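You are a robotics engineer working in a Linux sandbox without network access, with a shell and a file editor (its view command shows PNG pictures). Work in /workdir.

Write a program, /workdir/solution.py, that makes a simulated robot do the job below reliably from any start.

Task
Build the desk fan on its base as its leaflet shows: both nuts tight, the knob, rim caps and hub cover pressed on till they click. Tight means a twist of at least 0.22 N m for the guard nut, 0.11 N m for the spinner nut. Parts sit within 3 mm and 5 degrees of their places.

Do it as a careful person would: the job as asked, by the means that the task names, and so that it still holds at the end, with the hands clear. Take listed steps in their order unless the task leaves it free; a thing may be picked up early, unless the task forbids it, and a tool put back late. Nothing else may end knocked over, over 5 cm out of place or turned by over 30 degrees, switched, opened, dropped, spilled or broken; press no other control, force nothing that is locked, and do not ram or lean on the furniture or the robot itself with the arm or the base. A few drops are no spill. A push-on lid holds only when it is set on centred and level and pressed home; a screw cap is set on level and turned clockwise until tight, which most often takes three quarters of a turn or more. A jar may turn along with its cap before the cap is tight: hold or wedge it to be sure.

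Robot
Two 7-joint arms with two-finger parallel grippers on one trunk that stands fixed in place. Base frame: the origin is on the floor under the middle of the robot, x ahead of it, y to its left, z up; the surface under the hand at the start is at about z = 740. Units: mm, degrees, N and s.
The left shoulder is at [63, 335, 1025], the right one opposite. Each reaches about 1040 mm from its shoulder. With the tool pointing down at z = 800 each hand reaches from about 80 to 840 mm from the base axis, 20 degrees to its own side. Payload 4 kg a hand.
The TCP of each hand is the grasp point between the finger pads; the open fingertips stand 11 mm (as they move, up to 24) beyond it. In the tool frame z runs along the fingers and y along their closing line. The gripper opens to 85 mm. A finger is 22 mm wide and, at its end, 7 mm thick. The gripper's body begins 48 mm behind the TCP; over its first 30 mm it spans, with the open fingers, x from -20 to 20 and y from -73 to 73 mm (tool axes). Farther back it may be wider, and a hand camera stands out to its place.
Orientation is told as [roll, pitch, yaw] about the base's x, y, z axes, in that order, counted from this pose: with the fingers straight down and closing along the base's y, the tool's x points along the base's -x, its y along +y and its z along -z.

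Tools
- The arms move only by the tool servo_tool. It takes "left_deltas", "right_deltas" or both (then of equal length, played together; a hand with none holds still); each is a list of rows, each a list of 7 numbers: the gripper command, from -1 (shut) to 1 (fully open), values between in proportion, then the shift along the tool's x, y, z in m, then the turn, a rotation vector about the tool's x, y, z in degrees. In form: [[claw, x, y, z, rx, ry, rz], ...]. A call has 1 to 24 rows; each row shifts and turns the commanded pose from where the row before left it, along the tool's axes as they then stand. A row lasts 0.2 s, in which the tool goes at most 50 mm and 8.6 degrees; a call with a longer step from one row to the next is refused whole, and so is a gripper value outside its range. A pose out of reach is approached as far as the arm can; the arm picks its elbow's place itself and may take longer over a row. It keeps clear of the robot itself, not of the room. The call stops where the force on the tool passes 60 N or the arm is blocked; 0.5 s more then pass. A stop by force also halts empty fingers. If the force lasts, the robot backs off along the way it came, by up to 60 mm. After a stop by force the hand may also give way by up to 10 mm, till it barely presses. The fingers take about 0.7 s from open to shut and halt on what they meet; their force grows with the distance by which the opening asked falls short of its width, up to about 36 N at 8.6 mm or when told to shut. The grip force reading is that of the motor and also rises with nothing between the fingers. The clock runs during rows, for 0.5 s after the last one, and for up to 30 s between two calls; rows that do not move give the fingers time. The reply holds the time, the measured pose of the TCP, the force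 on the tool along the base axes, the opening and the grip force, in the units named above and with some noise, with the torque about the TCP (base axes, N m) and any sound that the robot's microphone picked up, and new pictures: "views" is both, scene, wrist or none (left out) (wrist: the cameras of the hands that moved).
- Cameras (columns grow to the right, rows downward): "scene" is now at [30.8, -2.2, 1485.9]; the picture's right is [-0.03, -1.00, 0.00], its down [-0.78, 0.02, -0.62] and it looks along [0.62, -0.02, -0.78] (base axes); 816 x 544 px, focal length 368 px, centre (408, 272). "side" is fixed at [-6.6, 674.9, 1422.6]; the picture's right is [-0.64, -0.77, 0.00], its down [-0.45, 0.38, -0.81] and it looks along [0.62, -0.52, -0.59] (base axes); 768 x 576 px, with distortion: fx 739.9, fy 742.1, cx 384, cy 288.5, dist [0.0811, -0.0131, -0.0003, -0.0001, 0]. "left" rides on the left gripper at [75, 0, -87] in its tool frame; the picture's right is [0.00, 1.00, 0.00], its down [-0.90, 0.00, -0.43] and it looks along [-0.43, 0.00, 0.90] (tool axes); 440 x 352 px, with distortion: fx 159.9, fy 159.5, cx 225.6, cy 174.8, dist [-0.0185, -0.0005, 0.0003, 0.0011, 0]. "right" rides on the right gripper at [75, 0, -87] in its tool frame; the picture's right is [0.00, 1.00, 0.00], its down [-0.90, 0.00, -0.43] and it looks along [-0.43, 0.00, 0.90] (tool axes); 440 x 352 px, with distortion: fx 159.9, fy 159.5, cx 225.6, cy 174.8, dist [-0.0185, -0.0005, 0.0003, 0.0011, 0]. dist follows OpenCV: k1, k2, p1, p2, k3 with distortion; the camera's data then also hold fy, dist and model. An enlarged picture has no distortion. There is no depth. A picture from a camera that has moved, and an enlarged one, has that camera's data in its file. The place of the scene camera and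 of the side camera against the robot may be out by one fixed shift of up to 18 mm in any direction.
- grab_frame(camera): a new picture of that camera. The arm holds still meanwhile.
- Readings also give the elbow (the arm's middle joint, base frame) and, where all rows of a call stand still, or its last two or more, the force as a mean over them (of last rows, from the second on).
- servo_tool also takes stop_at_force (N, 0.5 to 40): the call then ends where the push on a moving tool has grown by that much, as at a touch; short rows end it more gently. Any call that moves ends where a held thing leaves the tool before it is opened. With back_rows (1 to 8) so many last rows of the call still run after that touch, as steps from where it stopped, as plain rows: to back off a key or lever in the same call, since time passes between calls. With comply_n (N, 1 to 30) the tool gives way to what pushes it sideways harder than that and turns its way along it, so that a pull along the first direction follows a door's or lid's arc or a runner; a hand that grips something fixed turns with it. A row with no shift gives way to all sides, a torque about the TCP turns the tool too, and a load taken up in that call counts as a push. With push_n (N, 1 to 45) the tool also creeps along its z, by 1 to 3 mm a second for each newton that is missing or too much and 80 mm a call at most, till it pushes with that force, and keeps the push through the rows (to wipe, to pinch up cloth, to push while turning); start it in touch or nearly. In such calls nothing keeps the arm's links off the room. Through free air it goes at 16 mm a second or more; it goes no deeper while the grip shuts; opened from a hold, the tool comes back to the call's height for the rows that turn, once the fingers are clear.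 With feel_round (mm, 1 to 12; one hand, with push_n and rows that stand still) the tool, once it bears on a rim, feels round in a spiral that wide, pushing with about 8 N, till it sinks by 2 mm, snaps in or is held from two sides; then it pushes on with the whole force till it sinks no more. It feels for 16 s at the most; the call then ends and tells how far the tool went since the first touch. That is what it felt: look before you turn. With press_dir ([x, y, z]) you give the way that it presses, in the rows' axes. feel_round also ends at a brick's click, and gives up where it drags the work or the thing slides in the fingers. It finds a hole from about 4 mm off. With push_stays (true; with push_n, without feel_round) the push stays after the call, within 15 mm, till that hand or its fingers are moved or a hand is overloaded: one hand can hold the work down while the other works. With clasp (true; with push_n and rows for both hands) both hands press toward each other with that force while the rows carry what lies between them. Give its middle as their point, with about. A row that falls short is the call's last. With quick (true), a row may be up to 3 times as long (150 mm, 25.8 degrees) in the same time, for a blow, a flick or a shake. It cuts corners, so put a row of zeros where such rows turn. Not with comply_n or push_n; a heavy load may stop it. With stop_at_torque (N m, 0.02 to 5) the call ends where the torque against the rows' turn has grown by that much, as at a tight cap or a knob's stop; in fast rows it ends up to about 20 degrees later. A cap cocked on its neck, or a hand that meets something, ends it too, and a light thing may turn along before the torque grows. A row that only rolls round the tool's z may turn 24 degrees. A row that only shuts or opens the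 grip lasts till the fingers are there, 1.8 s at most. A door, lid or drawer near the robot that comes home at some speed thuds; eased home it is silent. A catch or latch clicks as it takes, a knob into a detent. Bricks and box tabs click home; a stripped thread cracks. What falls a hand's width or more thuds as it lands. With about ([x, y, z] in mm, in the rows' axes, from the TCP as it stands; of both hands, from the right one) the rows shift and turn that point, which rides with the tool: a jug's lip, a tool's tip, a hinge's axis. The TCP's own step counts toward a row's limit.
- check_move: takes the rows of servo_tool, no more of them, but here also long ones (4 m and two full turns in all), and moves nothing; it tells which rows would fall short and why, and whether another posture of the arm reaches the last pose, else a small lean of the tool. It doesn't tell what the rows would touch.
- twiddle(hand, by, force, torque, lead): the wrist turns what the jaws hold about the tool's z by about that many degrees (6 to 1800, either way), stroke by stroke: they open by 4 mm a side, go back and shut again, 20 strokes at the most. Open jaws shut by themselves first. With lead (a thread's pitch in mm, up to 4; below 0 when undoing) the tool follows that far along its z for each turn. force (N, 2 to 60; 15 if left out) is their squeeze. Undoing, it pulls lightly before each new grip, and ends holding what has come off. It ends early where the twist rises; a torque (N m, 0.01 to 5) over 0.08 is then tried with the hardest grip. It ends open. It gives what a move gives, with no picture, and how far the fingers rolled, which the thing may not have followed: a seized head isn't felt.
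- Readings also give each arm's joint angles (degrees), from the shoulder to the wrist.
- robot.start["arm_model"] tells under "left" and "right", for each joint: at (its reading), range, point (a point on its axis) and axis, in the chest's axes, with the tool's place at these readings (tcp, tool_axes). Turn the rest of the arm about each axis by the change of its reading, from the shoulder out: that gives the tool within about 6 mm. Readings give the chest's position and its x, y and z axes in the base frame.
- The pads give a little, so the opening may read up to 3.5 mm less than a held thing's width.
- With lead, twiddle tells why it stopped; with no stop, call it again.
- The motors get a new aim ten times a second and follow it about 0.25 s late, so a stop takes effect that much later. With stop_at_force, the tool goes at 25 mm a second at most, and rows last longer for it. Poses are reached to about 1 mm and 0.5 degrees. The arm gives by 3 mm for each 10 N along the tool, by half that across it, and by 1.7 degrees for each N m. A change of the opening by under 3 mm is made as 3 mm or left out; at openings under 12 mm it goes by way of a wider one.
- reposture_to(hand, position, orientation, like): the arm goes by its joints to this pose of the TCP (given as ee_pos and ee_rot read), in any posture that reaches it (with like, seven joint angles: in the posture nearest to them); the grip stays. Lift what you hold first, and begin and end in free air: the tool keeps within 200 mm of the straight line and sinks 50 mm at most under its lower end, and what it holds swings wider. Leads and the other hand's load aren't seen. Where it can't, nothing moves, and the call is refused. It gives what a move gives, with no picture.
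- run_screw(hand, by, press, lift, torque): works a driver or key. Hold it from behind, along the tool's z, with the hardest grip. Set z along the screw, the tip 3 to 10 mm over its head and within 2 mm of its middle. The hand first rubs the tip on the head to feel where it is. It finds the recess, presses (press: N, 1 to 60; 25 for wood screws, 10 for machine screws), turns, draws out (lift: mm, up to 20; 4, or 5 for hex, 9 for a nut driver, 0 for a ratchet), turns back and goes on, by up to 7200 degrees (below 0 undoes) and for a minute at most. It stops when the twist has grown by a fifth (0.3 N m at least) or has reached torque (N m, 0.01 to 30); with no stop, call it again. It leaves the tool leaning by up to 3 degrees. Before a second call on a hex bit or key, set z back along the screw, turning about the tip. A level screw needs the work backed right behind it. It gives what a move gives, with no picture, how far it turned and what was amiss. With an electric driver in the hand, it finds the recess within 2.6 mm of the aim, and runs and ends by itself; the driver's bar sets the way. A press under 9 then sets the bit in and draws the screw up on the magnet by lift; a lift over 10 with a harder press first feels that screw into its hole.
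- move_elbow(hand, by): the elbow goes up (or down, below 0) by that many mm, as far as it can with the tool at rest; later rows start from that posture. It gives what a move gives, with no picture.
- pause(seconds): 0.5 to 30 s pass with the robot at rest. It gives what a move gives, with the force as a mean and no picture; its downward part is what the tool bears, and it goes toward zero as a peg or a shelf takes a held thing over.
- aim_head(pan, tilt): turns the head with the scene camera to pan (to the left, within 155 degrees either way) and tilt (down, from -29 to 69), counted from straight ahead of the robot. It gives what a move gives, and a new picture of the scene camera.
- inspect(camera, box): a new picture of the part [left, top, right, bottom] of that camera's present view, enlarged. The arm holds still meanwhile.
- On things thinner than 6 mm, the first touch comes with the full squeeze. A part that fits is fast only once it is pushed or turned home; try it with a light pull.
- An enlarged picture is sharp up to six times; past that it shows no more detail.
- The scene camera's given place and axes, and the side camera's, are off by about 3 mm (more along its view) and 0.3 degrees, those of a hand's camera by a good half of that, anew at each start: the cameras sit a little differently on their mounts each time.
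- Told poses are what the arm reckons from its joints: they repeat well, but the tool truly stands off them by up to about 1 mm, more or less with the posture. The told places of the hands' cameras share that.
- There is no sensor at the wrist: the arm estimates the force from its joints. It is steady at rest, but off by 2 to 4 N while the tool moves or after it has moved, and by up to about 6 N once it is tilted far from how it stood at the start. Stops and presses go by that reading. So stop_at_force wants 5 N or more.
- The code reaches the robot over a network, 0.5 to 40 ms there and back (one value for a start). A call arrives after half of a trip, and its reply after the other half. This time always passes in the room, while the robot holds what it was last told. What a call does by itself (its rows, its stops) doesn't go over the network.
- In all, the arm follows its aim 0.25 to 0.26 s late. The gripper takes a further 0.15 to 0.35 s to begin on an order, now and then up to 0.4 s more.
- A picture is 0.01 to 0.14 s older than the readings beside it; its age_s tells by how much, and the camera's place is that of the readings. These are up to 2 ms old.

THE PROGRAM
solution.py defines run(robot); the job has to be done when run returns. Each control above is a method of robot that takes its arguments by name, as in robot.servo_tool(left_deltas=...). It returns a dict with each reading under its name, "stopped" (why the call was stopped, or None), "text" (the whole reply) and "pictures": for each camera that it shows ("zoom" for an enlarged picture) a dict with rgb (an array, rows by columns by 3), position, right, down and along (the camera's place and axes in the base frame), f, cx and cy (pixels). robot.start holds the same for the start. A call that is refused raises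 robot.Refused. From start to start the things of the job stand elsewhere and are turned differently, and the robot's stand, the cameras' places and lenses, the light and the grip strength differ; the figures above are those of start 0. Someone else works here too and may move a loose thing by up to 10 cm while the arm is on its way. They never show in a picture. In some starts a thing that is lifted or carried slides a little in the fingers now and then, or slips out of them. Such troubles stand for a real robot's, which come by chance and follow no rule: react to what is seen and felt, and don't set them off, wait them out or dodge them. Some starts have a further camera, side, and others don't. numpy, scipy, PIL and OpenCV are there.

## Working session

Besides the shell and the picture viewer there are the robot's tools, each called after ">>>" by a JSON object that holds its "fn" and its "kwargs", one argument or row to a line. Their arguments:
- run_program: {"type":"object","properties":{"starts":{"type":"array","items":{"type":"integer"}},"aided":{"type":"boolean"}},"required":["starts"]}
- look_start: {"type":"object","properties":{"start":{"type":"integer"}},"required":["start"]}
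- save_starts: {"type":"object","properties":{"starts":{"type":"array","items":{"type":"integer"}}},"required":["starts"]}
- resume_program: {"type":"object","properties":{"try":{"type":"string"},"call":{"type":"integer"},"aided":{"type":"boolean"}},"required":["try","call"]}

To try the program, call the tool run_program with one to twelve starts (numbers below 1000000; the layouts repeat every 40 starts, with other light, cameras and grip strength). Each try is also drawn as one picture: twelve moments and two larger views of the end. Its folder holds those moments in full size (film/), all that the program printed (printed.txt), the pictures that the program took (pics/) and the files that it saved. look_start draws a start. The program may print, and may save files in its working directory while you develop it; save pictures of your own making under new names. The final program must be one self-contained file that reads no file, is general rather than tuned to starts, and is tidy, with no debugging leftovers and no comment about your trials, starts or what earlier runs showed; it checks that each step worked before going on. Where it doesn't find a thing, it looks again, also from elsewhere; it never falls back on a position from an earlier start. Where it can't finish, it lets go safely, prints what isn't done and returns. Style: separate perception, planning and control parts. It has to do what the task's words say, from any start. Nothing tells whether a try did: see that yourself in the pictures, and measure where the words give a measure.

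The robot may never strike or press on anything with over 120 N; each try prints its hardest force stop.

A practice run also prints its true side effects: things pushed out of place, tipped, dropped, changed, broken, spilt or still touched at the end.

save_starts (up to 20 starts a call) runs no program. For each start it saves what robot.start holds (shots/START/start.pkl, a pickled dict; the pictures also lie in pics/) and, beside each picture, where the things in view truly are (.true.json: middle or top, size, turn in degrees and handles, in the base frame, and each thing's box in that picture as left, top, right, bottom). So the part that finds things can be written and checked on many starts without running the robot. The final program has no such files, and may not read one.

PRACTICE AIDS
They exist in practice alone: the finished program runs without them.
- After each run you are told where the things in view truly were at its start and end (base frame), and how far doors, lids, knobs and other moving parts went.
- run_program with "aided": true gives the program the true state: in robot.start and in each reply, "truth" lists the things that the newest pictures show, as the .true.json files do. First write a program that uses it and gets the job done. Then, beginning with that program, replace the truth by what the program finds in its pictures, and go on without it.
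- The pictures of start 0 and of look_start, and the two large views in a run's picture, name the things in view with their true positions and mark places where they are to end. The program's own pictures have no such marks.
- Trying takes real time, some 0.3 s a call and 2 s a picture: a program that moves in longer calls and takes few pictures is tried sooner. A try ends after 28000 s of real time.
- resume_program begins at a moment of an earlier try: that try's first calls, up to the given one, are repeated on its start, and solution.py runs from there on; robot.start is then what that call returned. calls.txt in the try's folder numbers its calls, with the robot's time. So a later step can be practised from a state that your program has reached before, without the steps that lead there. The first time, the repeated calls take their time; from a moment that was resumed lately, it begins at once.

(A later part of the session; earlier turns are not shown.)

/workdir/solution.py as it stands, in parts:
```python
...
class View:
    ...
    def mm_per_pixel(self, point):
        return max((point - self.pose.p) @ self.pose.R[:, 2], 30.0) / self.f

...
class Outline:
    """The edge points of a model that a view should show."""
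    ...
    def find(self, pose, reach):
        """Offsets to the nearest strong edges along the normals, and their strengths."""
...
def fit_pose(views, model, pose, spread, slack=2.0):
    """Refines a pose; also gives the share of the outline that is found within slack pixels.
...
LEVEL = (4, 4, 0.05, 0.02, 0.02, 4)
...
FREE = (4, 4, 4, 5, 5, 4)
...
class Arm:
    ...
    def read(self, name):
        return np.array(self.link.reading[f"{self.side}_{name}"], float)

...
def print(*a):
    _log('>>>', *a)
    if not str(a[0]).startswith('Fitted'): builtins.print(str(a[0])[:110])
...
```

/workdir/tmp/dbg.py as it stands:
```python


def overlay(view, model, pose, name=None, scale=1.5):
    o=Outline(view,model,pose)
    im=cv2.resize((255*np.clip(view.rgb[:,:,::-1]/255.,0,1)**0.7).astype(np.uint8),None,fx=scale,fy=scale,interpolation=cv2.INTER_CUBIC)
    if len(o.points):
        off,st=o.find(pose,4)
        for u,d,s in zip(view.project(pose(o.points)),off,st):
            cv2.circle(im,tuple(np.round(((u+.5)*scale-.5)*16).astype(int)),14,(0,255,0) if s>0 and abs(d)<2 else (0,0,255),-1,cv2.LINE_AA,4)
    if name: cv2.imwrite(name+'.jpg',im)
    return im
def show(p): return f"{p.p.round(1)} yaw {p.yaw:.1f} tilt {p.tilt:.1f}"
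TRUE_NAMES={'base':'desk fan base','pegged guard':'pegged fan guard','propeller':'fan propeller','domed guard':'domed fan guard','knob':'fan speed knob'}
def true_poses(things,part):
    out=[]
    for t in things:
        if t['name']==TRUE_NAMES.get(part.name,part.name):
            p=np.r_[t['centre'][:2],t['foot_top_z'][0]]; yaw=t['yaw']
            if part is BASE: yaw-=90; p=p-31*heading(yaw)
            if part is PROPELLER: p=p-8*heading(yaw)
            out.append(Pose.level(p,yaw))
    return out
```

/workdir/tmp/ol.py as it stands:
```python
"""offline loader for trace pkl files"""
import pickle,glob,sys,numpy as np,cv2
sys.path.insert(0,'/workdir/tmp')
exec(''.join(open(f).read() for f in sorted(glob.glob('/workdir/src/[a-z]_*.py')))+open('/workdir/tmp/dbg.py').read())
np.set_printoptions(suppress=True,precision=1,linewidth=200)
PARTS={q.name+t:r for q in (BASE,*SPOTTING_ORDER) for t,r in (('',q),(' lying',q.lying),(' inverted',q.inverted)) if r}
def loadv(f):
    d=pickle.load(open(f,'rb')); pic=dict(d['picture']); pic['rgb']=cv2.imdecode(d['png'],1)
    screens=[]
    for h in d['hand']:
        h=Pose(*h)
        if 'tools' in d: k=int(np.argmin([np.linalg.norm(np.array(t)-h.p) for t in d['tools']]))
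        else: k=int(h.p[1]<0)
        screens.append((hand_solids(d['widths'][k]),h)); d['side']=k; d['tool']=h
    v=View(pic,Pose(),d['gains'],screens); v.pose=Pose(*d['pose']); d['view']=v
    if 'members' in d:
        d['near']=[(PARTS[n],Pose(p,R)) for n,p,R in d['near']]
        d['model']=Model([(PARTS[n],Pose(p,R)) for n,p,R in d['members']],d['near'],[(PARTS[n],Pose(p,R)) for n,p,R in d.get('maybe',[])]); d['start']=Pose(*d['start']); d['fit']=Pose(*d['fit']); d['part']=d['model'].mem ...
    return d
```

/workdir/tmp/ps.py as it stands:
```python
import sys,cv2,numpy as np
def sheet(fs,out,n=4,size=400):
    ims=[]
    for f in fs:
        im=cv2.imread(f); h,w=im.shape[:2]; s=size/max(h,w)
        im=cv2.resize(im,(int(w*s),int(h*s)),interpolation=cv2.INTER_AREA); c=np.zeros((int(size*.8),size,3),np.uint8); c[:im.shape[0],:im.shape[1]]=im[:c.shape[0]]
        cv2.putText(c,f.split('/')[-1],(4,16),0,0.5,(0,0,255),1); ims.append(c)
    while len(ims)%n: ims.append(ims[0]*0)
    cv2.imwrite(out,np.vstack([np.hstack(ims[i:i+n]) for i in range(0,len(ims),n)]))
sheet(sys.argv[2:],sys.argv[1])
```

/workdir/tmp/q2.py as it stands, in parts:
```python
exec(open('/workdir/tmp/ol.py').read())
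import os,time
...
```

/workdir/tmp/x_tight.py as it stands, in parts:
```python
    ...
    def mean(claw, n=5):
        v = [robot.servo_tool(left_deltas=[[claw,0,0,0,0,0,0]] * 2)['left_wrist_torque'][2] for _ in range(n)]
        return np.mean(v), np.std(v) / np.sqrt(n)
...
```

>>> {"fn": "run_program", "kwargs": {
  "starts": [120,121,122,123,124,125,126,127],
  "aided": true
}}

```text
start 120: the program ran to its end; ended at 3558 s after 634 calls; force stops 0; side effects: none; picture: runs/081_start120/film.png
truly, at the start (base frame, mm): desk fan base middle [599.0, 59.0, 818.0], turned -82.0 degrees; pegged fan guard middle [623.0, 307.0, 770.0], turned -82.0 degrees; fan propeller middle [545.0, -171.0, 757.0], turned -91.0 degrees; domed fan guard middle [640.0, -323.0, 767.0], turned -91.0 degrees; guard nut middle [657.0, 453.0, 750.0], turned -82.0 degrees; spinner nut middle [587.0, 443.0, 751.0], turned -82.0 degrees; rim cap middle [480.0, 371.0, 751.0], turned -82.0 degrees; rim cap middle [487.0, 322.0, 751.0], turned -82.0 degrees; rim cap middle [495.0, 273.0, 751.0], turned -82.0 degrees; rim cap middle [502.0, 223.0, 751.0], turned -82.0 degrees; hub cover middle [711.0, -127.0, 752.0], turned -105.0 degrees; fan speed knob middle [474.0, 429.0, 752.0], turned 113.0 degrees; fan blade tray middle [599.0, -250.0, 745.0], turned -91.0 degrees; fan nuts tray middle [587.0, 342.0, 745.0], turned -82.0 degrees; desk fan leaflet middle [881.0, -224.0, 873.0], turned -88.0 degrees; teal t-shirt middle [864.0, 193.0, 788.0], its own corners (two of the hem, then the upper outer ends) [[770.0, 184.0, 749.0], [874.0, 212.0, 746.0], [783.0, 64.0, 756.0], [795.0, 252.0, 745.0]], the middle of its top edge [974.0, 160.0, 749.0], 12% lying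 open
truly, at the end (base frame, mm): desk fan base middle [480.0, 15.0, 818.0], turned -82.0 degrees; pegged fan guard middle [509.0, 24.0, 868.0], turned -83.0 degrees; fan propeller middle [513.0, 12.0, 876.0], turned -71.0 degrees; domed fan guard middle [292.0, 213.0, 763.0], turned -152.0 degrees; guard nut middle [510.0, 19.0, 857.0], turned -124.0 degrees; spinner nut middle [587.0, 443.0, 751.0], turned -82.0 degrees; rim cap middle [480.0, 371.0, 751.0], turned -82.0 degrees; rim cap middle [487.0, 322.0, 751.0], turned -82.0 degrees; rim cap middle [495.0, 273.0, 751.0], turned -82.0 degrees; rim cap middle [502.0, 223.0, 751.0], turned -82.0 degrees; hub cover middle [712.0, -128.0, 752.0], turned -104.0 degrees; fan speed knob middle [474.0, 429.0, 752.0], turned 113.0 degrees; stock card middle [90.0, -567.0, 851.0], turned -176.0 degrees; fan nuts tray middle [587.0, 342.0, 745.0], turned -82.0 degrees
drop 1 domed guard: rel [-164.   87.   24.] tilt 179
drop 2 domed guard: rel [ 184. -227.   23.] tilt 180
FAILED: the domed guard is not where it was
Not done

start 121: the program ran to its end; ended at 745 s after 371 calls; force stops 0; side effects: dfan front was dropped, not set down; picture: runs/081_start121/film.png
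truly, at the start (base frame, mm): desk fan base middle [611.0, 68.0, 818.0], turned -83.0 degrees; pegged fan guard middle [619.0, 277.0, 770.0], turned -87.0 degrees; fan propeller middle [561.0, -136.0, 757.0], turned -89.0 degrees; domed fan guard middle [662.0, -283.0, 767.0], turned -89.0 degrees; guard nut middle [665.0, 420.0, 750.0], turned -87.0 degrees; spinner nut middle [596.0, 416.0, 751.0], turned -87.0 degrees; rim cap middle [482.0, 354.0, 751.0], turned -87.0 degrees; rim cap middle [485.0, 304.0, 751.0], turned -87.0 degrees; rim cap middle [488.0, 254.0, 751.0], turned -87.0 degrees; rim cap middle [490.0, 204.0, 751.0], turned -87.0 degrees; hub cover middle [533.0, -302.0, 752.0], turned 40.0 degrees; fan speed knob middle [492.0, 528.0, 748.0], turned -92.0 degrees; fan nuts tray middle [586.0, 315.0, 745.0], turned -87.0 degrees; fan blade tray middle [617.0, -212.0, 745.0], turned -89.0 degrees
truly, at the end (base frame, mm): desk fan base middle [400.0, 20.0, 818.0], turned -83.0 degrees; pegged fan guard middle [431.0, 23.0, 866.0], turned -84.0 degrees; fan propeller middle [434.0, 16.0, 876.0], turned -66.0 degrees; domed fan guard middle [431.0, 24.0, 900.0], turned -174.0 degrees; guard nut middle [431.0, 23.0, 857.0], turned -137.0 degrees; spinner nut middle [596.0, 416.0, 751.0], turned -87.0 degrees; rim cap middle [482.0, 354.0, 751.0], turned -87.0 degrees; rim cap middle [485.0, 304.0, 751.0], turned -87.0 degrees; rim cap middle [556.0, 214.0, 751.0], turned -88.0 degrees; rim cap middle [490.0, 204.0, 751.0], turned -87.0 degrees; hub cover middle [533.0, -302.0, 752.0], turned 40.0 degrees; fan speed knob middle [492.0, 528.0, 748.0], turned -92.0 degrees; stock card middle [90.0, -567.0, 851.0], turned -176.0 degrees; fan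 nuts tray middle [586.0, 315.0, 745.0], turned -87.0 degrees
drop 1 domed guard: rel [  64. -197.   23.] tilt 180
drop 2 domed guard: rel [-228.   43.   23.] tilt 180
drop 3 domed guard: rel [-11. 219.  23.] tilt 180
drop 4 domed guard: rel [ 165. -122.   23.] tilt 180

start 122: the program ran to its end; ended at 1297 s after 574 calls; force stops 0; side effects: dfan front was dropped, not set down; picture: runs/081_start122/film.png
truly, at the start (base frame, mm): desk fan base middle [679.0, 25.0, 818.0], turned -97.0 degrees; pegged fan guard middle [691.0, 235.0, 770.0], turned -90.0 degrees; fan propeller middle [486.0, -182.0, 757.0], turned 36.0 degrees; domed fan guard middle [685.0, -359.0, 767.0], turned -91.0 degrees; guard nut middle [746.0, 375.0, 750.0], turned -90.0 degrees; spinner nut middle [676.0, 375.0, 751.0], turned -90.0 degrees; rim cap middle [559.0, 320.0, 751.0], turned -90.0 degrees; rim cap middle [559.0, 270.0, 751.0], turned -90.0 degrees; rim cap middle [559.0, 220.0, 751.0], turned -90.0 degrees; rim cap middle [559.0, 170.0, 751.0], turned -90.0 degrees; hub cover middle [554.0, -393.0, 752.0], turned -39.0 degrees; fan speed knob middle [586.0, 485.0, 748.0], turned 10.0 degrees; fan nuts tray middle [661.0, 275.0, 745.0], turned -90.0 degrees; fan blade tray middle [644.0, -286.0, 745.0], turned -91.0 degrees
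truly, at the end (base frame, mm): desk fan base middle [420.0, 10.0, 818.0], turned -97.0 degrees; pegged fan guard middle [451.0, 3.0, 870.0], turned -135.0 degrees; fan propeller middle [444.0, 9.0, 876.0], turned 156.0 degrees; domed fan guard middle [380.0, 261.0, 763.0], turned -103.0 degrees; guard nut middle [450.0, 6.0, 857.0], turned -137.0 degrees; spinner nut middle [676.0, 375.0, 751.0], turned -90.0 degrees; rim cap middle [559.0, 320.0, 751.0], turned -90.0 degrees; rim cap middle [559.0, 270.0, 751.0], turned -90.0 degrees; rim cap middle [559.0, 220.0, 751.0], turned -90.0 degrees; rim cap middle [559.0, 170.0, 751.0], turned -90.0 degrees; hub cover middle [554.0, -393.0, 752.0], turned -39.0 degrees; fan speed knob middle [586.0, 485.0, 748.0], turned 10.0 degrees; stock card middle [140.0, -617.0, 851.0], turned -176.0 degrees
drop 1 domed guard: rel [-197.  -63.   23.] tilt 180
drop 2 domed guard: rel [-184.  -69.   24.] tilt 180
drop 3 domed guard: rel [-202.  -69.   23.] tilt 180
drop 4 domed guard: rel [-207.  186.   23.] tilt 180
FAILED: the fan is not in sight
Not done

start 123: the program ran to its end; ended at 722 s after 370 calls; force stops 0; side effects: none; picture: runs/081_start123/film.png
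truly, at the start (base frame, mm): desk fan base middle [720.0, -22.0, 818.0], turned 101.0 degrees; pegged fan guard middle [741.0, 185.0, 770.0], turned -90.0 degrees; fan propeller middle [640.0, -247.0, 757.0], turned -89.0 degrees; domed fan guard middle [739.0, -395.0, 767.0], turned -89.0 degrees; guard nut middle [796.0, 325.0, 750.0], turned -90.0 degrees; spinner nut middle [726.0, 325.0, 751.0], turned -90.0 degrees; rim cap middle [609.0, 270.0, 751.0], turned -90.0 degrees; rim cap middle [609.0, 220.0, 751.0], turned -90.0 degrees; rim cap middle [609.0, 170.0, 751.0], turned -90.0 degrees; rim cap middle [609.0, 120.0, 751.0], turned -90.0 degrees; hub cover middle [583.0, -416.0, 752.0], turned 76.0 degrees; fan speed knob middle [637.0, 416.0, 748.0], turned -131.0 degrees; fan blade tray middle [695.0, -324.0, 745.0], turned -89.0 degrees
truly, at the end (base frame, mm): desk fan base middle [529.0, -34.0, 818.0], turned 101.0 degrees; pegged fan guard middle [499.0, -39.0, 866.0], turned -79.0 degrees; fan propeller middle [503.0, -46.0, 876.0], turned -61.0 degrees; domed fan guard middle [499.0, -39.0, 900.0], turned -79.0 degrees; guard nut middle [499.0, -39.0, 857.0], turned -111.0 degrees; spinner nut middle [726.0, 325.0, 751.0], turned -90.0 degrees; rim cap middle [609.0, 270.0, 751.0], turned -90.0 degrees; rim cap middle [609.0, 220.0, 751.0], turned -90.0 degrees; rim cap middle [609.0, 170.0, 751.0], turned -90.0 degrees; rim cap middle [609.0, 120.0, 751.0], turned -90.0 degrees; hub cover middle [583.0, -415.0, 752.0], turned 76.0 degrees; fan speed knob middle [637.0, 416.0, 748.0], turned -131.0 degrees; stock card middle [190.0, -667.0, 851.0], turned -176.0 degrees
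drop 1 domed guard: rel [  62. -102.  103.] tilt 52
drop 2 domed guard: rel [177. 116.  28.] tilt 179
drop 3 domed guard: rel [ 205. -173.   27.] tilt 180
drop 4 domed guard: rel [ 132. -161.   27.] tilt 180

start 124: the program ran to its end; ended at 158 s after 97 calls; force stops 0; side effects: none; picture: runs/081_start124/film.png
truly, at the start (base frame, mm): desk fan base middle [633.0, 71.0, 818.0], turned -78.0 degrees; pegged fan guard middle [621.0, 281.0, 770.0], turned -90.0 degrees; fan propeller middle [533.0, -135.0, 757.0], turned -78.0 degrees; domed fan guard middle [635.0, -308.0, 767.0], turned -89.0 degrees; guard nut middle [675.0, 421.0, 750.0], turned -90.0 degrees; spinner nut middle [605.0, 421.0, 751.0], turned -90.0 degrees; rim cap middle [488.0, 365.0, 751.0], turned -90.0 degrees; rim cap middle [489.0, 315.0, 751.0], turned -90.0 degrees; rim cap middle [489.0, 265.0, 751.0], turned -90.0 degrees; rim cap middle [489.0, 215.0, 751.0], turned -90.0 degrees; hub cover middle [509.0, -356.0, 752.0], turned 177.0 degrees; fan speed knob middle [474.0, 527.0, 748.0], turned 132.0 degrees; fan nuts tray middle [591.0, 321.0, 745.0], turned -90.0 degrees; fan blade tray middle [591.0, -236.0, 745.0], turned -89.0 degrees
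truly, at the end (base frame, mm): desk fan base middle [393.0, 18.0, 818.0], turned -78.0 degrees; pegged fan guard middle [621.0, 281.0, 770.0], turned -90.0 degrees; fan propeller middle [533.0, -135.0, 757.0], turned -78.0 degrees; domed fan guard middle [635.0, -308.0, 767.0], turned -89.0 degrees; guard nut middle [675.0, 421.0, 750.0], turned -90.0 degrees; spinner nut middle [605.0, 421.0, 751.0], turned -90.0 degrees; rim cap middle [488.0, 365.0, 751.0], turned -90.0 degrees; rim cap middle [489.0, 315.0, 751.0], turned -90.0 degrees; rim cap middle [489.0, 265.0, 751.0], turned -90.0 degrees; rim cap middle [489.0, 215.0, 751.0], turned -90.0 degrees; hub cover middle [509.0, -356.0, 752.0], turned 177.0 degrees; fan speed knob middle [474.0, 527.0, 748.0], turned 132.0 degrees; stock card middle [90.0, -567.0, 851.0], turned -176.0 degrees; fan nuts tray middle [591.0, 321.0, 745.0], turned -90.0 degrees
FAILED: the fan is not in sight
Not done

start 125: the program ran to its end; ended at 1097 s after 471 calls; force stops 0; side effects: dfan front was dropped, not set down; picture: runs/081_start125/film.png
truly, at the start (base frame, mm): desk fan base middle [679.0, 15.0, 818.0], turned 103.0 degrees; pegged fan guard middle [709.0, 267.0, 770.0], turned -87.0 degrees; fan propeller middle [654.0, -214.0, 757.0], turned -97.0 degrees; domed fan guard middle [734.0, -374.0, 767.0], turned -97.0 degrees; guard nut middle [757.0, 409.0, 750.0], turned -87.0 degrees; spinner nut middle [687.0, 406.0, 751.0], turned -87.0 degrees; rim cap middle [573.0, 345.0, 751.0], turned -87.0 degrees; rim cap middle [576.0, 295.0, 751.0], turned -87.0 degrees; rim cap middle [578.0, 245.0, 751.0], turned -87.0 degrees; rim cap middle [581.0, 195.0, 751.0], turned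 -87.0 degrees; hub cover middle [621.0, -348.0, 752.0], turned 175.0 degrees; fan speed knob middle [581.0, 431.0, 752.0], turned 43.0 degrees; fan nuts tray middle [677.0, 305.0, 745.0], turned -87.0 degrees; fan blade tray middle [700.0, -298.0, 745.0], turned -97.0 degrees
truly, at the end (base frame, mm): desk fan base middle [559.0, 4.0, 818.0], turned 103.0 degrees; pegged fan guard middle [527.0, -1.0, 870.0], turned -90.0 degrees; fan propeller middle [530.0, -11.0, 876.0], turned -77.0 degrees; domed fan guard middle [439.0, -201.0, 763.0], turned -158.0 degrees; guard nut middle [529.0, -3.0, 857.0], turned -130.0 degrees; spinner nut middle [687.0, 406.0, 751.0], turned -87.0 degrees; rim cap middle [573.0, 345.0, 751.0], turned -87.0 degrees; rim cap middle [576.0, 295.0, 751.0], turned -87.0 degrees; rim cap middle [578.0, 245.0, 751.0], turned -87.0 degrees; rim cap middle [581.0, 195.0, 751.0], turned -87.0 degrees; hub cover middle [621.0, -348.0, 752.0], turned 175.0 degrees; fan speed knob middle [581.0, 431.0, 752.0], turned 43.0 degrees; stock card middle [190.0, -617.0, 851.0], turned -176.0 degrees
drop 1 domed guard: rel [ -99. -206.   23.] tilt 180
drop 2 domed guard: rel [ 184. -142.   24.] tilt 180
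drop 3 domed guard: rel [  27. -166.   27.] tilt 180
drop 4 domed guard: rel [ 165. -188.   27.] tilt 180
FAILED: the fan is not in sight
Not done

start 126: the program ran to its end; ended at 4628 s after 768 calls; force stops 1, the hardest at 66 N; side effects: none; picture: runs/081_start126/film.png
truly, at the start (base frame, mm): desk fan base middle [691.0, 31.0, 818.0], turned 82.0 degrees; pegged fan guard middle [691.0, 235.0, 770.0], turned -90.0 degrees; fan propeller middle [612.0, -182.0, 757.0], turned -90.0 degrees; domed fan guard middle [709.0, -332.0, 767.0], turned -90.0 degrees; guard nut middle [746.0, 375.0, 750.0], turned -90.0 degrees; spinner nut middle [676.0, 375.0, 751.0], turned -90.0 degrees; rim cap middle [559.0, 320.0, 751.0], turned -90.0 degrees; rim cap middle [559.0, 270.0, 751.0], turned -90.0 degrees; rim cap middle [559.0, 220.0, 751.0], turned -90.0 degrees; rim cap middle [559.0, 170.0, 751.0], turned -90.0 degrees; hub cover middle [576.0, -366.0, 752.0], turned -118.0 degrees; fan speed knob middle [572.0, 466.0, 748.0], turned -60.0 degrees; fan nuts tray middle [661.0, 275.0, 745.0], turned -90.0 degrees; fan blade tray middle [666.0, -260.0, 745.0], turned -90.0 degrees
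truly, at the end (base frame, mm): desk fan base middle [509.0, -13.0, 818.0], turned 82.0 degrees; pegged fan guard middle [478.0, -15.0, 868.0], turned -96.0 degrees; fan propeller middle [482.0, -15.0, 876.0], turned -63.0 degrees; domed fan guard middle [278.0, -148.0, 763.0], turned -64.0 degrees; guard nut middle [479.0, -9.0, 857.0], turned -137.0 degrees; spinner nut middle [676.0, 375.0, 751.0], turned -90.0 degrees; rim cap middle [559.0, 320.0, 751.0], turned -90.0 degrees; rim cap middle [559.0, 270.0, 751.0], turned -90.0 degrees; rim cap middle [559.0, 220.0, 751.0], turned -90.0 degrees; rim cap middle [559.0, 170.0, 751.0], turned -90.0 degrees; hub cover middle [576.0, -366.0, 752.0], turned -118.0 degrees; fan speed knob middle [572.0, 466.0, 748.0], turned -60.0 degrees; stock card middle [140.0, -617.0, 851.0], turned -176.0 degrees
drop 1 domed guard: rel [ -52. -184.   23.] tilt 180
drop 2 domed guard: rel [-179. -165.   23.] tilt 180
FAILED: no domed guard is in sight
Not done

start 127: the program ran to its end; ended at 436 s after 234 calls; force stops 0; side effects: dfan rear was dropped, not set down; picture: runs/081_start127/film.png
truly, at the start (base frame, mm): desk fan base middle [592.0, 62.0, 818.0], turned -89.0 degrees; pegged fan guard middle [641.0, 285.0, 770.0], turned -90.0 degrees; fan propeller middle [542.0, -139.0, 757.0], turned -86.0 degrees; domed fan guard middle [651.0, -281.0, 767.0], turned -86.0 degrees; guard nut middle [696.0, 425.0, 750.0], turned -90.0 degrees; spinner nut middle [626.0, 425.0, 751.0], turned -90.0 degrees; rim cap middle [509.0, 370.0, 751.0], turned -90.0 degrees; rim cap middle [509.0, 320.0, 751.0], turned -90.0 degrees; rim cap middle [509.0, 270.0, 751.0], turned -90.0 degrees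; rim cap middle [509.0, 220.0, 751.0], turned -90.0 degrees; hub cover middle [505.0, -264.0, 752.0], turned 127.0 degrees; fan speed knob middle [552.0, 515.0, 748.0], turned 99.0 degrees; fan blade tray middle [603.0, -212.0, 745.0], turned -86.0 degrees; fan nuts tray middle [611.0, 325.0, 745.0], turned -90.0 degrees
truly, at the end (base frame, mm): desk fan base middle [412.0, 33.0, 818.0], turned -89.0 degrees; pegged fan guard middle [444.0, 33.0, 866.0], turned 91.0 degrees; fan propeller middle [542.0, -139.0, 757.0], turned -86.0 degrees; domed fan guard middle [651.0, -281.0, 767.0], turned -86.0 degrees; guard nut middle [696.0, 425.0, 750.0], turned -90.0 degrees; spinner nut middle [626.0, 425.0, 751.0], turned -90.0 degrees; rim cap middle [509.0, 370.0, 751.0], turned -90.0 degrees; rim cap middle [509.0, 320.0, 751.0], turned -90.0 degrees; rim cap middle [509.0, 270.0, 751.0], turned -90.0 degrees; rim cap middle [509.0, 220.0, 751.0], turned -90.0 degrees; hub cover middle [505.0, -264.0, 752.0], turned 127.0 degrees; fan speed knob middle [552.0, 515.0, 748.0], turned 99.0 degrees; stock card middle [90.0, -567.0, 851.0], turned -176.0 degrees; fan nuts tray middle [611.0, 325.0, 745.0], turned -90.0 degrees
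drop 1 pegged guard: rel [-171.  -17.   26.] tilt 0
drop 2 pegged guard: rel [-119.  -62.   40.] tilt 14
drop 3 pegged guard: rel [  50. -150.   26.] tilt 0
drop 4 pegged guard: rel [-126.    9.   40.] tilt 14
```

```bash
cd /workdir; cut -c1-170 runs/081_start124/trace.txt | head -70
```

```text
[   8.8 #2]    right_elbow left [ 458.   290.8 1090.7] [-23.  16. -38.  83.  10.  84. 165.]
[  16.2 #5]    (move repeated) left [ 400.  480. 1090.] [-0.1 -0.3 -0.3] [-25.   8.  -2.  90.   0.  82.  -1.]
[  23.8 #10]    o001_locate_base_base [666.8  72.6 740. ] yaw -167.8 tilt 0.0 s 0.92 moved [ 4.8  0.6 -0. ] err [ 3.4 -4.9 -0. ] yaw 0.2 cpu 0.7
[  28.3 #13]    o002_locate_base [662.9  74.  740. ] yaw -167.9 tilt 0.0 s 0.90 moved [-3.9  1.4  0. ] err [-0.4 -3.5  0. ] yaw 0.1 cpu 0.1
[  28.3 #13]    loose [('pegged guard', [622.0, 280.0]), ('domed guard', [634.0, -314.0]), ('propeller', [530.0, -134.0]), ('hub cover', [508.0, -360.0]), ('guard nut', [
[  28.3 #13]    true  [('pegged fa', [621.0, 281.0, 770.0], 0)]
[  28.3 #13]    head mount [-1.5  2.9 -3. ]
[  28.3 #13] draw_base_near
[  28.3 #13] take left base
[  34.4 #15]    o003_locate_base [662.2  78.1 740. ] yaw -167.9 tilt 0.0 s 0.90 moved [-0.7  4.1  0. ] err [-1.1  0.7  0. ] yaw 0.1 cpu 0.1
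[  36.1 #17]    o004_locate_base [662.2  78.  740. ] yaw -167.8 tilt 0.0 s 0.94 moved [-0.  -0.1  0. ] err [-1.2  0.5  0. ] yaw 0.2 cpu 0.1
[  41.7 #19]    lowered left touch False at [ 0.2 -0.4  0.3] F [-1.  -0.7  0. ] foot 
[  42.9 #20]    gripped [663.   77.8 869.7] [ -0.2   0.  102.3] w 28.1 wrist -45 grasp [ -0.3   0.  129.7]
[  55.9 #26] calibrate right
[  65.5 #31]    o005_locate_base [424.8  22.3 740. ] yaw -168.4 tilt 0.0 s 0.46 moved [ 1.9 -1.7 -0. ] err [ 1.4 -2.2 -0. ] yaw -0.4 cpu 0.1
[  65.5 #32]    o006_locate_base [498.2 -69.9 740. ] yaw -148.2 tilt 0.0 s 0.25 moved [ 75.3 -93.9   0. ] err [ 74.8 -94.4   0. ] yaw 19.8 cpu 0.2
[  65.5 #32] >>> Trouble the fan is not in sight
[  65.5 #32]    STATE 32
[  65.5 #32] free_hands
[  73.7 #36] survey
[  74.8 #39]    o007_locate_base [421.7  19.9 740. ] yaw -168.0 tilt 0.0 s 0.82 moved [-1.2 -4.1  0. ] err [-1.6 -4.6  0. ] yaw -0.0 cpu 0.1
[  74.8 #39]    loose [('pegged guard', [622.0, 280.0]), ('domed guard', [636.0, -314.0]), ('propeller', [530.0, -134.0]), ('hub cover', [508.0, -362.0]), ('guard nut', [
[  74.8 #39]    true  [('pegged fa', [621.0, 281.0, 770.0], 0)]
[  74.8 #39] calibrate right
[  82.1 #43]    o008_locate_base [423.5  21.9 740. ] yaw -168.4 tilt 0.0 s 0.46 moved [ 1.9  2.  -0. ] err [ 0.2 -2.6 -0. ] yaw -0.4 cpu 0.1
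[  82.1 #44]    o009_locate_base [498.4 -73.3 740. ] yaw -151.3 tilt 0.0 s 0.21 moved [ 76.7 -93.2   0. ] err [ 75.1 -97.8   0. ] yaw 16.7 cpu 0.2
[  82.1 #44] >>> Trouble the fan is not in sight
[  82.1 #44]    STATE 44
[  82.1 #44] free_hands
[  90.3 #48] survey
[  91.3 #51]    o010_locate_base [421.7  19.9 740. ] yaw -168.1 tilt 0.0 s 0.83 moved [-0. -0.  0.] err [-1.7 -4.6  0. ] yaw -0.1 cpu 0.1
[  91.3 #51]    loose [('pegged guard', [622.0, 280.0]), ('domed guard', [636.0, -314.0]), ('propeller', [530.0, -134.0]), ('hub cover', [508.0, -360.0]), ('guard nut', [
[  91.3 #51]    true  [('pegged fa', [621.0, 281.0, 770.0], 0)]
[  91.3 #51] calibrate right
[  98.1 #53]    (move repeated) right [421.7  19.9 985. ] [-0.5 -0.6  0.1] [ 27.  32. -29.  79.  16.  73.  78.]
[  99.6 #56]    o011_locate_base [423.6  21.8 740. ] yaw -168.4 tilt 0.0 s 0.46 moved [ 1.9  1.9 -0. ] err [ 0.2 -2.7 -0. ] yaw -0.4 cpu 0.1
[  99.6 #57]    o012_locate_base [486.2 -94.5 740. ] yaw -147.2 tilt 0.0 s 0.27 moved [  64.5 -114.3    0. ] err [  62.8 -118.9    0. ] yaw 20.8 cpu 0.2
[  99.6 #57] >>> Trouble the fan is not in sight
[  99.6 #57]    STATE 57
[  99.6 #57] free_hands
[ 107.8 #61] survey
[ 108.9 #64]    o013_locate_base [421.7  19.9 740. ] yaw -168.1 tilt 0.0 s 0.83 moved [ 0. -0.  0.] err [-1.7 -4.6  0. ] yaw -0.1 cpu 0.1
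[ 108.9 #64]    loose [('pegged guard', [622.0, 280.0]), ('domed guard', [636.0, -314.0]), ('propeller', [530.0, -134.0]), ('hub cover', [508.0, -360.0]), ('guard nut', [
[ 108.9 #64]    true  [('pegged fa', [621.0, 281.0, 770.0], 0)]
[ 108.9 #64] calibrate right
[ 116.3 #68]    o014_locate_base [423.4  21.9 740. ] yaw -168.3 tilt 0.0 s 0.47 moved [ 1.7  2.1 -0. ] err [ 0.1 -2.5 -0. ] yaw -0.3 cpu 0.1
[ 116.3 #69]    o015_locate_base [497.8 -73.  740. ] yaw -151.6 tilt 0.0 s 0.22 moved [ 76.1 -92.9  -0. ] err [ 74.5 -97.5   0. ] yaw 16.4 cpu 0.2
[ 116.3 #69] >>> Trouble the fan is not in sight
[ 116.3 #69]    STATE 69
[ 116.3 #69] free_hands
[ 124.5 #73] survey
[ 125.5 #76]    o016_locate_base [421.7  19.9 740. ] yaw -168.1 tilt 0.0 s 0.82 moved [ 0. -0.  0.] err [-1.7 -4.6  0. ] yaw -0.1 cpu 0.1
[ 125.5 #76]    loose [('pegged guard', [622.0, 280.0]), ('domed guard', [636.0, -314.0]), ('propeller', [530.0, -134.0]), ('hub cover', [508.0, -360.0]), ('guard nut', [
[ 125.5 #76]    true  [('pegged fa', [621.0, 281.0, 770.0], 0)]
[ 125.5 #76] calibrate right
[ 133.0 #80]    o017_locate_base [425.1  22.3 740. ] yaw -168.4 tilt 0.0 s 0.47 moved [ 3.5  2.4 -0. ] err [ 1.8 -2.2 -0. ] yaw -0.4 cpu 0.1
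[ 133.0 #81]    o018_locate_base [486.4 -93.9 740. ] yaw -146.6 tilt 0.0 s 0.27 moved [  64.7 -113.8    0. ] err [  63.1 -118.4    0. ] yaw 21.4 cpu 0.2
[ 133.0 #81] >>> Trouble the fan is not in sight
[ 133.0 #81]    STATE 81
[ 133.0 #81] free_hands
[ 141.3 #85] survey
[ 142.3 #88]    o019_locate_base [421.7  19.8 740. ] yaw -168.1 tilt 0.0 s 0.82 moved [-0. -0.  0.] err [-1.7 -4.6  0. ] yaw -0.1 cpu 0.1
[ 142.3 #88]    loose [('pegged guard', [622.0, 280.0]), ('domed guard', [636.0, -314.0]), ('propeller', [530.0, -134.0]), ('hub cover', [508.0, -360.0]), ('guard nut', [
[ 142.3 #88]    true  [('pegged fa', [621.0, 281.0, 770.0], 0)]
[ 142.3 #88] calibrate right
[ 150.0 #92]    o020_locate_base [425.1  22.4 740. ] yaw -168.3 tilt 0.1 s 0.47 moved [ 3.4  2.5 -0. ] err [ 1.8 -2.1 -0. ] yaw -0.3 cpu 0.1
[ 150.0 #93]    o021_locate_base [485.3 -93.  740. ] yaw -143.1 tilt 0.0 s 0.25 moved [  63.6 -112.8    0. ] err [  62.  -117.4    0. ] yaw 24.9 cpu 0.2
[ 150.0 #93] >>> Trouble the fan is not in sight
[ 150.0 #93] >>> FAILED: the fan is not in sight
[ 150.0 #93] >>> Not done
```

```bash
cd /workdir; for s in 120 126; do echo == $s; grep -n "DROPPED" runs/081_start$s/trace.txt; n=$(grep -n "DROPPED" runs/081_start$s/trace.txt | tail -1 | cut -d: -f1); tail -n +$n runs/081_start$s/trace.txt | grep -v "locate_base\|true  \|STATE\|free_hands\|survey\|locate_seated" | cut -c1-165 | head -42; done
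```

```text
== 120
77:[ 216.9 #136] DROPPED domed guard at [603.   8. 970.]
108:[ 375.8 #200] DROPPED domed guard at [436. 116. 970.]
[ 375.8 #200] DROPPED domed guard at [436. 116. 970.]
[ 375.8 #200] >>> Trouble emulated
[ 382.7 #206] >>> drop 2 domed guard: rel [ 184. -227.   23.] tilt 180
[ 384.0 #211]    loose [('hub cover', [710.0, -130.0]), ('knob', [470.0, 428.0]), ('spinner nut', [584.0, 444.0]), ('rim cap', [498.0, 220.0]), ('rim cap', [476.0, 3
[ 390.1 #213]    (move repeated) left [509.3  18.  985. ] [-0.7 -0.7  0.5] [ 22.  37. -25.  68.  16.  77. -11.]
[ 391.3 #216] search 
[ 426.3 #226]    o046_locate_loose_domed_guard [574. 546. 740.] yaw 0.0 tilt 0.0 s 0.00 moved [0. 0. 0.] err [282. 333.   0.] TRUETILT 180 yaw -28.0 cpu 8.9
[ 426.3 #227]    o047_locate_loose_domed_guard [578. 462. 744.] yaw 0.0 tilt 0.0 s 0.00 moved [0. 0. 0.] err [286. 249.   4.] TRUETILT 180 yaw -28.0 cpu 9.3
[ 426.3 #228]    o048_locate_loose_domed_guard [218. 216. 740.] yaw 0.0 tilt 0.0 s 0.00 moved [0. 0. 0.] err [-74.   3.   0.] TRUETILT 180 yaw -28.0 cpu 10.1
[ 426.3 #229]    o049_locate_loose_domed_guard [584. 512. 759.] yaw 0.0 tilt 0.0 s 0.00 moved [0. 0. 0.] err [292. 299.  19.] TRUETILT 180 yaw -28.0 cpu 10.0
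[ 426.3 #230]    o050_locate_loose_domed_guard [582. 452. 759.] yaw 0.0 tilt 0.0 s 0.00 moved [0. 0. 0.] err [290. 239.  19.] TRUETILT 180 yaw -28.0 cpu 10.7
[ 426.3 #231]    o051_locate_loose_domed_guard [322. 134. 740.] yaw 0.0 tilt 0.0 s 0.00 moved [0. 0. 0.] err [ 30. -79.   0.] TRUETILT 180 yaw -28.0 cpu 11.9
[ 426.3 #232]    o052_locate_loose_domed_guard [584. 512. 759.] yaw 0.0 tilt 0.0 s 0.00 moved [0. 0. 0.] err [292. 299.  19.] TRUETILT 180 yaw -28.0 cpu 10.4
[ 426.3 #233]    o053_locate_loose_domed_guard [582. 452. 759.] yaw 0.0 tilt 0.0 s 0.00 moved [0. 0. 0.] err [290. 239.  19.] TRUETILT 180 yaw -28.0 cpu 10.4
[ 426.3 #234]    o054_locate_loose_domed_guard [218. 216. 740.] yaw 0.0 tilt 0.0 s 0.00 moved [0. 0. 0.] err [-74.   3.   0.] TRUETILT 180 yaw -28.0 cpu 10.3
[ 426.3 #234]    look_for None
[ 523.4 #237]    o055_locate_loose_domed_guard [ 786. -116.  740.] yaw 0.0 tilt 0.0 s 0.00 moved [0. 0. 0.] err [ 494. -329.    0.] TRUETILT 180 yaw -28.0 cpu 11.6
[ 523.4 #238]    o056_locate_loose_domed_guard [ 784. -102.  761.] yaw 0.0 tilt 0.0 s 0.00 moved [0. 0. 0.] err [ 492. -315.   21.] TRUETILT 180 yaw -28.0 cpu 11.7
[ 523.4 #239]    o057_locate_loose_domed_guard [324. 136. 740.] yaw 0.0 tilt 0.0 s 0.00 moved [0. 0. 0.] err [ 32. -77.   0.] TRUETILT 180 yaw -28.0 cpu 9.4
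[ 523.4 #240]    o058_locate_loose_domed_guard [ 784. -212.  761.] yaw 0.0 tilt 0.0 s 0.00 moved [0. 0. 0.] err [ 492. -425.   21.] TRUETILT 180 yaw -28.0 cpu 10.3
[ 523.4 #241]    o059_locate_loose_domed_guard [ 784. -102.  761.] yaw 0.0 tilt 0.0 s 0.00 moved [0. 0. 0.] err [ 492. -315.   21.] TRUETILT 180 yaw -28.0 cpu 11.4
[ 523.4 #242]    o060_locate_loose_domed_guard [ 784. -212.  761.] yaw 0.0 tilt 0.0 s 0.00 moved [0. 0. 0.] err [ 492. -425.   21.] TRUETILT 180 yaw -28.0 cpu 10.7
[ 523.4 #242]    look_for None
[ 596.6 #246]    o061_locate_loose_domed_guard [ 786. -118.  740.] yaw 0.0 tilt 0.0 s 0.00 moved [0. 0. 0.] err [ 494. -331.    0.] TRUETILT 180 yaw -28.0 cpu 9.5
[ 596.6 #247]    o062_locate_loose_domed_guard [768. 120. 740.] yaw 0.0 tilt 0.0 s 0.00 moved [0. 0. 0.] err [476. -93.   0.] TRUETILT 180 yaw -28.0 cpu 13.1
[ 596.6 #248]    o063_locate_loose_domed_guard [ 786. -304.  740.] yaw 0.0 tilt 0.0 s 0.00 moved [0. 0. 0.] err [ 494. -517.    0.] TRUETILT 180 yaw -28.0 cpu 10.4
[ 596.6 #249]    o064_locate_loose_domed_guard [ 786. -120.  761.] yaw 0.0 tilt 0.0 s 0.00 moved [0. 0. 0.] err [ 494. -333.   21.] TRUETILT 180 yaw -28.0 cpu 14.5
[ 596.6 #250]    o065_locate_loose_domed_guard [768. 120. 740.] yaw 0.0 tilt 0.0 s 0.00 moved [0. 0. 0.] err [476. -93.   0.] TRUETILT 180 yaw -28.0 cpu 14.9
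[ 596.6 #251]    o066_locate_loose_domed_guard [320. 142. 740.] yaw 0.0 tilt 0.0 s 0.00 moved [0. 0. 0.] err [ 28. -71.   0.] TRUETILT 180 yaw -28.0 cpu 11.2
[ 596.6 #252]    o067_locate_loose_domed_guard [ 786. -120.  761.] yaw 0.0 tilt 0.0 s 0.00 moved [0. 0. 0.] err [ 494. -333.   21.] TRUETILT 180 yaw -28.0 cpu 13.4
[ 596.6 #253]    o068_locate_loose_domed_guard [768. 120. 740.] yaw 0.0 tilt 0.0 s 0.00 moved [0. 0. 0.] err [476. -93.   0.] TRUETILT 180 yaw -28.0 cpu 14.5
[ 596.6 #254]    o069_locate_loose_domed_guard [ 784. -290.  740.] yaw 0.0 tilt 0.0 s 0.00 moved [0. 0. 0.] err [ 492. -503.    0.] TRUETILT 180 yaw -28.0 cpu 12.4
[ 596.6 #254]    look_for None
[ 713.9 #256]    look_for None
[ 724.0 #261]    o070_locate_loose_domed_guard [450.  26. 740.] yaw 0.0 tilt 0.0 s 0.00 moved [0. 0. 0.] err [ 158. -187.    0.] TRUETILT 180 yaw -28.0 cpu 11.1
[ 724.0 #262]    o071_locate_loose_domed_guard [ 784. -212.  761.] yaw 0.0 tilt 0.0 s 0.00 moved [0. 0. 0.] err [ 492. -425.   21.] TRUETILT 180 yaw -28.0 cpu 14.7
[ 724.0 #263]    o072_locate_loose_domed_guard [ 784. -212.  761.] yaw 0.0 tilt 0.0 s 0.00 moved [0. 0. 0.] err [ 492. -425.   21.] TRUETILT 180 yaw -28.0 cpu 14.1
[ 724.0 #263]    look_for None
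[ 771.5 #267]    o073_locate_loose_domed_guard [ 788. -262.  740.] yaw 0.0 tilt 0.0 s 0.00 moved [0. 0. 0.] err [ 496. -475.    0.] TRUETILT 180 yaw -28.0 cpu 11.8
[ 771.5 #268]    o074_locate_loose_domed_guard [ 786. -138.  740.] yaw 0.0 tilt 0.0 s 0.00 moved [0. 0. 0.] err [ 494. -351.    0.] TRUETILT 180 yaw -28.0 cpu 12.6
[ 771.5 #269]    o075_locate_loose_domed_guard [ 788. -270.  740.] yaw 0.0 tilt 0.0 s 0.00 moved [0. 0. 0.] err [ 496. -483.    0.] TRUETILT 180 yaw -28.0 cpu 11.8
[ 771.5 #270]    o076_locate_loose_domed_guard [ 786. -120.  761.] yaw 0.0 tilt 0.0 s 0.00 moved [0. 0. 0.] err [ 494. -333.   21.] TRUETILT 180 yaw -28.0 cpu 14.1
== 126
82:[ 220.6 #139] DROPPED domed guard at [ 426. -111.  970.]
111:[ 345.1 #193] DROPPED domed guard at [ 438. -120.  970.]
[ 345.1 #193] DROPPED domed guard at [ 438. -120.  970.]
[ 345.1 #193] >>> Trouble emulated
[ 352.4 #199] >>> drop 2 domed guard: rel [-179. -165.   23.] tilt 180
[ 373.2 #207]    loose [('hub cover', [572.0, -370.0]), ('knob', [566.0, 464.0]), ('spinner nut', [676.0, 374.0]), ('rim cap', [554.0, 168.0]), ('rim cap', [554.0, 2
[ 376.3 #211] search 
[ 411.2 #221]    o051_locate_loose_domed_guard [ 354. -180.  740.] yaw 0.0 tilt 0.0 s 0.00 moved [0. 0. 0.] err [ 76. -32.   0.] TRUETILT 180 yaw -26.0 cpu 11.0
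[ 411.2 #222]    o052_locate_loose_domed_guard [ 346. -292.  740.] yaw 0.0 tilt 0.0 s 0.00 moved [0. 0. 0.] err [  68. -144.    0.] TRUETILT 180 yaw -26.0 cpu 11.2
[ 411.2 #223]    o053_locate_loose_domed_guard [ 342. -352.  740.] yaw 0.0 tilt 0.0 s 0.00 moved [0. 0. 0.] err [  64. -204.    0.] TRUETILT 180 yaw -26.0 cpu 9.7
[ 411.2 #224]    o054_locate_loose_domed_guard [ 352. -164.  740.] yaw 0.0 tilt 0.0 s 0.00 moved [0. 0. 0.] err [ 74. -16.   0.] TRUETILT 180 yaw -26.0 cpu 10.2
[ 411.2 #225]    o055_locate_loose_domed_guard [ 346. -292.  740.] yaw 0.0 tilt 0.0 s 0.00 moved [0. 0. 0.] err [  68. -144.    0.] TRUETILT 180 yaw -26.0 cpu 11.2
[ 411.2 #226]    o056_locate_loose_domed_guard [ 342. -352.  740.] yaw 0.0 tilt 0.0 s 0.00 moved [0. 0. 0.] err [  64. -204.    0.] TRUETILT 180 yaw -26.0 cpu 9.3
[ 411.2 #227]    o057_locate_loose_domed_guard [ 352. -180.  740.] yaw 0.0 tilt 0.0 s 0.00 moved [0. 0. 0.] err [ 74. -32.   0.] TRUETILT 180 yaw -26.0 cpu 10.8
[ 411.2 #228]    o058_locate_loose_domed_guard [ 346. -292.  740.] yaw 0.0 tilt 0.0 s 0.00 moved [0. 0. 0.] err [  68. -144.    0.] TRUETILT 180 yaw -26.0 cpu 11.8
[ 411.2 #229]    o059_locate_loose_domed_guard [ 342. -352.  740.] yaw 0.0 tilt 0.0 s 0.00 moved [0. 0. 0.] err [  64. -204.    0.] TRUETILT 180 yaw -26.0 cpu 9.9
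[ 411.2 #229]    look_for None
[ 511.4 #232]    o060_locate_loose_domed_guard [ 352. -132.  740.] yaw 0.0 tilt 0.0 s 0.00 moved [0. 0. 0.] err [74. 16.  0.] TRUETILT 180 yaw -26.0 cpu 9.5
[ 511.4 #233]    o061_locate_loose_domed_guard [536. -30. 740.] yaw 0.0 tilt 0.0 s 0.00 moved [0. 0. 0.] err [258. 118.   0.] TRUETILT 180 yaw -26.0 cpu 5.4
[ 511.4 #234]    o062_locate_loose_domed_guard [ 352.  -116.   876.2] yaw 0.0 tilt 0.0 s 0.00 moved [0. 0. 0.] err [ 74.   32.  136.2] TRUETILT 180 yaw -26.0 cpu 11.
[ 511.4 #235]    o063_locate_loose_domed_guard [328.  -60.  840.7] yaw 0.0 tilt 0.0 s 0.00 moved [0. 0. 0.] err [ 50.   88.  100.7] TRUETILT 180 yaw -26.0 cpu 11.0
[ 511.4 #236]    o064_locate_loose_domed_guard [ 356.  -122.   768.3] yaw 0.0 tilt 0.0 s 0.00 moved [0. 0. 0.] err [78.  26.  28.3] TRUETILT 180 yaw -26.0 cpu 10.4
[ 511.4 #237]    o065_locate_loose_domed_guard [518.  -20.  857.7] yaw 0.0 tilt 0.0 s 0.00 moved [0. 0. 0.] err [240.  128.  117.7] TRUETILT 180 yaw -26.0 cpu 11.5
[ 511.4 #237]    look_for None
[ 579.2 #241]    o066_locate_loose_domed_guard [818.  68. 740.] yaw 0.0 tilt 0.0 s 0.00 moved [0. 0. 0.] err [540. 216.   0.] TRUETILT 180 yaw -26.0 cpu 9.5
[ 579.2 #242]    o067_locate_loose_domed_guard [610.   8. 740.] yaw 0.0 tilt 0.0 s 0.00 moved [0. 0. 0.] err [332. 156.   0.] TRUETILT 180 yaw -26.0 cpu 8.8
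[ 579.2 #243]    o068_locate_loose_domed_guard [898. 288. 740.] yaw 0.0 tilt 0.0 s 0.00 moved [0. 0. 0.] err [620. 436.   0.] TRUETILT 180 yaw -26.0 cpu 10.0
[ 579.2 #244]    o069_locate_loose_domed_guard [818.  68. 740.] yaw 0.0 tilt 0.0 s 0.00 moved [0. 0. 0.] err [540. 216.   0.] TRUETILT 180 yaw -26.0 cpu 9.3
[ 579.2 #245]    o070_locate_loose_domed_guard [898. 288. 740.] yaw 0.0 tilt 0.0 s 0.00 moved [0. 0. 0.] err [620. 436.   0.] TRUETILT 180 yaw -26.0 cpu 11.5
[ 579.2 #246]    o071_locate_loose_domed_guard [814. 128. 740.] yaw 0.0 tilt 0.0 s 0.00 moved [0. 0. 0.] err [536. 276.   0.] TRUETILT 180 yaw -26.0 cpu 11.6
[ 579.2 #247]    o072_locate_loose_domed_guard [818.  68. 740.] yaw 0.0 tilt 0.0 s 0.00 moved [0. 0. 0.] err [540. 216.   0.] TRUETILT 180 yaw -26.0 cpu 12.7
[ 579.2 #248]    o073_locate_loose_domed_guard [898. 288. 740.] yaw 0.0 tilt 0.0 s 0.00 moved [0. 0. 0.] err [620. 436.   0.] TRUETILT 180 yaw -26.0 cpu 12.9
[ 579.2 #249]    o074_locate_loose_domed_guard [814. 128. 740.] yaw 0.0 tilt 0.0 s 0.00 moved [0. 0. 0.] err [536. 276.   0.] TRUETILT 180 yaw -26.0 cpu 12.2
[ 579.2 #249]    look_for None
[ 681.7 #252]    o075_locate_loose_domed_guard [ 400. -320.  740.] yaw 0.0 tilt 0.0 s 0.00 moved [0. 0. 0.] err [ 122. -172.    0.] TRUETILT 180 yaw -26.0 cpu 12.4
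[ 681.7 #253]    o076_locate_loose_domed_guard [ 332. -412.  740.] yaw 0.0 tilt 0.0 s 0.00 moved [0. 0. 0.] err [  54. -264.    0.] TRUETILT 180 yaw -26.0 cpu 11.6
[ 681.7 #254]    o077_locate_loose_domed_guard [ 400. -320.  740.] yaw 0.0 tilt 0.0 s 0.00 moved [0. 0. 0.] err [ 122. -172.    0.] TRUETILT 180 yaw -26.0 cpu 12.6
[ 681.7 #255]    o078_locate_loose_domed_guard [ 332. -412.  740.] yaw 0.0 tilt 0.0 s 0.00 moved [0. 0. 0.] err [  54. -264.    0.] TRUETILT 180 yaw -26.0 cpu 11.6
[ 681.7 #256]    o079_locate_loose_domed_guard [ 400. -320.  740.] yaw 0.0 tilt 0.0 s 0.00 moved [0. 0. 0.] err [ 122. -172.    0.] TRUETILT 180 yaw -26.0 cpu 12.8
[ 681.7 #257]    o080_locate_loose_domed_guard [ 332. -412.  740.] yaw 0.0 tilt 0.0 s 0.00 moved [0. 0. 0.] err [  54. -264.    0.] TRUETILT 180 yaw -26.0 cpu 11.3
[ 681.7 #257]    look_for None
[ 761.6 #261]    o081_locate_loose_domed_guard [ 360. -178.  740.] yaw 0.0 tilt 0.0 s 0.00 moved [0. 0. 0.] err [ 82. -30.   0.] TRUETILT 180 yaw -26.0 cpu 12.0
[ 761.6 #262]    o082_locate_loose_domed_guard [ 360. -172.  740.] yaw 0.0 tilt 0.0 s 0.00 moved [0. 0. 0.] err [ 82. -24.   0.] TRUETILT 180 yaw -26.0 cpu 12.4
[ 761.6 #263]    o083_locate_loose_domed_guard [ 360. -178.  740.] yaw 0.0 tilt 0.0 s 0.00 moved [0. 0. 0.] err [ 82. -30.   0.] TRUETILT 180 yaw -26.0 cpu 12.7
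```

```bash
cd /workdir; cp bak/solution_077.py solution.py; ls runs/081_start124 | grep -m6 "o00[25]"; python3 tmp/ps.py tmp/o.png $(ls runs/081_start124/o002*g runs/081_start124/o005*g runs/081_start124/o008*g); cat > tmp/q8.py <<'E'
exec(open('/workdir/tmp/ol.py').read())
d=loadv(glob.glob('/workdir/runs/081_start124/o005*.pkl')[0]); v=d['view']; m=d['model']
print(v.f,v.size,d['gains'],v.mm_per_pixel(d['fit'].p))
for name,sp,sl in (('level',LEVEL,2),('level3',LEVEL,3),('free',FREE,2),('upright',(4,4,4,.02,.02,4),2)):
    p,s=fit_pose([v],m,d['fit'],sp,sl); print(name,p.p,round(p.tilt,2),round(s,2))
o=Outline(v,m,d['fit']); off,st=o.find(d['fit'],6); print('found',(st>0).mean(),'within 2/3/4',[round(((abs(off)<k)&(st>0)).mean(),2) for k in (2,3,4)])
for s in (120,126):
    for f in sorted(glob.glob(f'/workdir/runs/081_start{s}/pics/*_scene.png'))[-1:]: print(f)
E
python3 tmp/q8.py
```

```text
o002_locate_base.jpg
o002_locate_base.pkl
o005_locate_base.jpg
o005_locate_base.pkl
447.4 [440 351] [1.  1.  0.9] 0.6626326679731538
level [424.7  22.2 740. ] 0.01 0.47
level3 [424.6  22.2 740. ] 0.02 0.64
free [425.8  22.1 734.2] 0.28 0.93
upright [425.7  21.8 734.1] 0.01 0.92
found 0.926605504587156 within 2/3/4 [np.float64(0.46), np.float64(0.64), np.float64(0.79)]
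/workdir/runs/081_start120/pics/604_scene.png
/workdir/runs/081_start126/pics/698_scene.png
```

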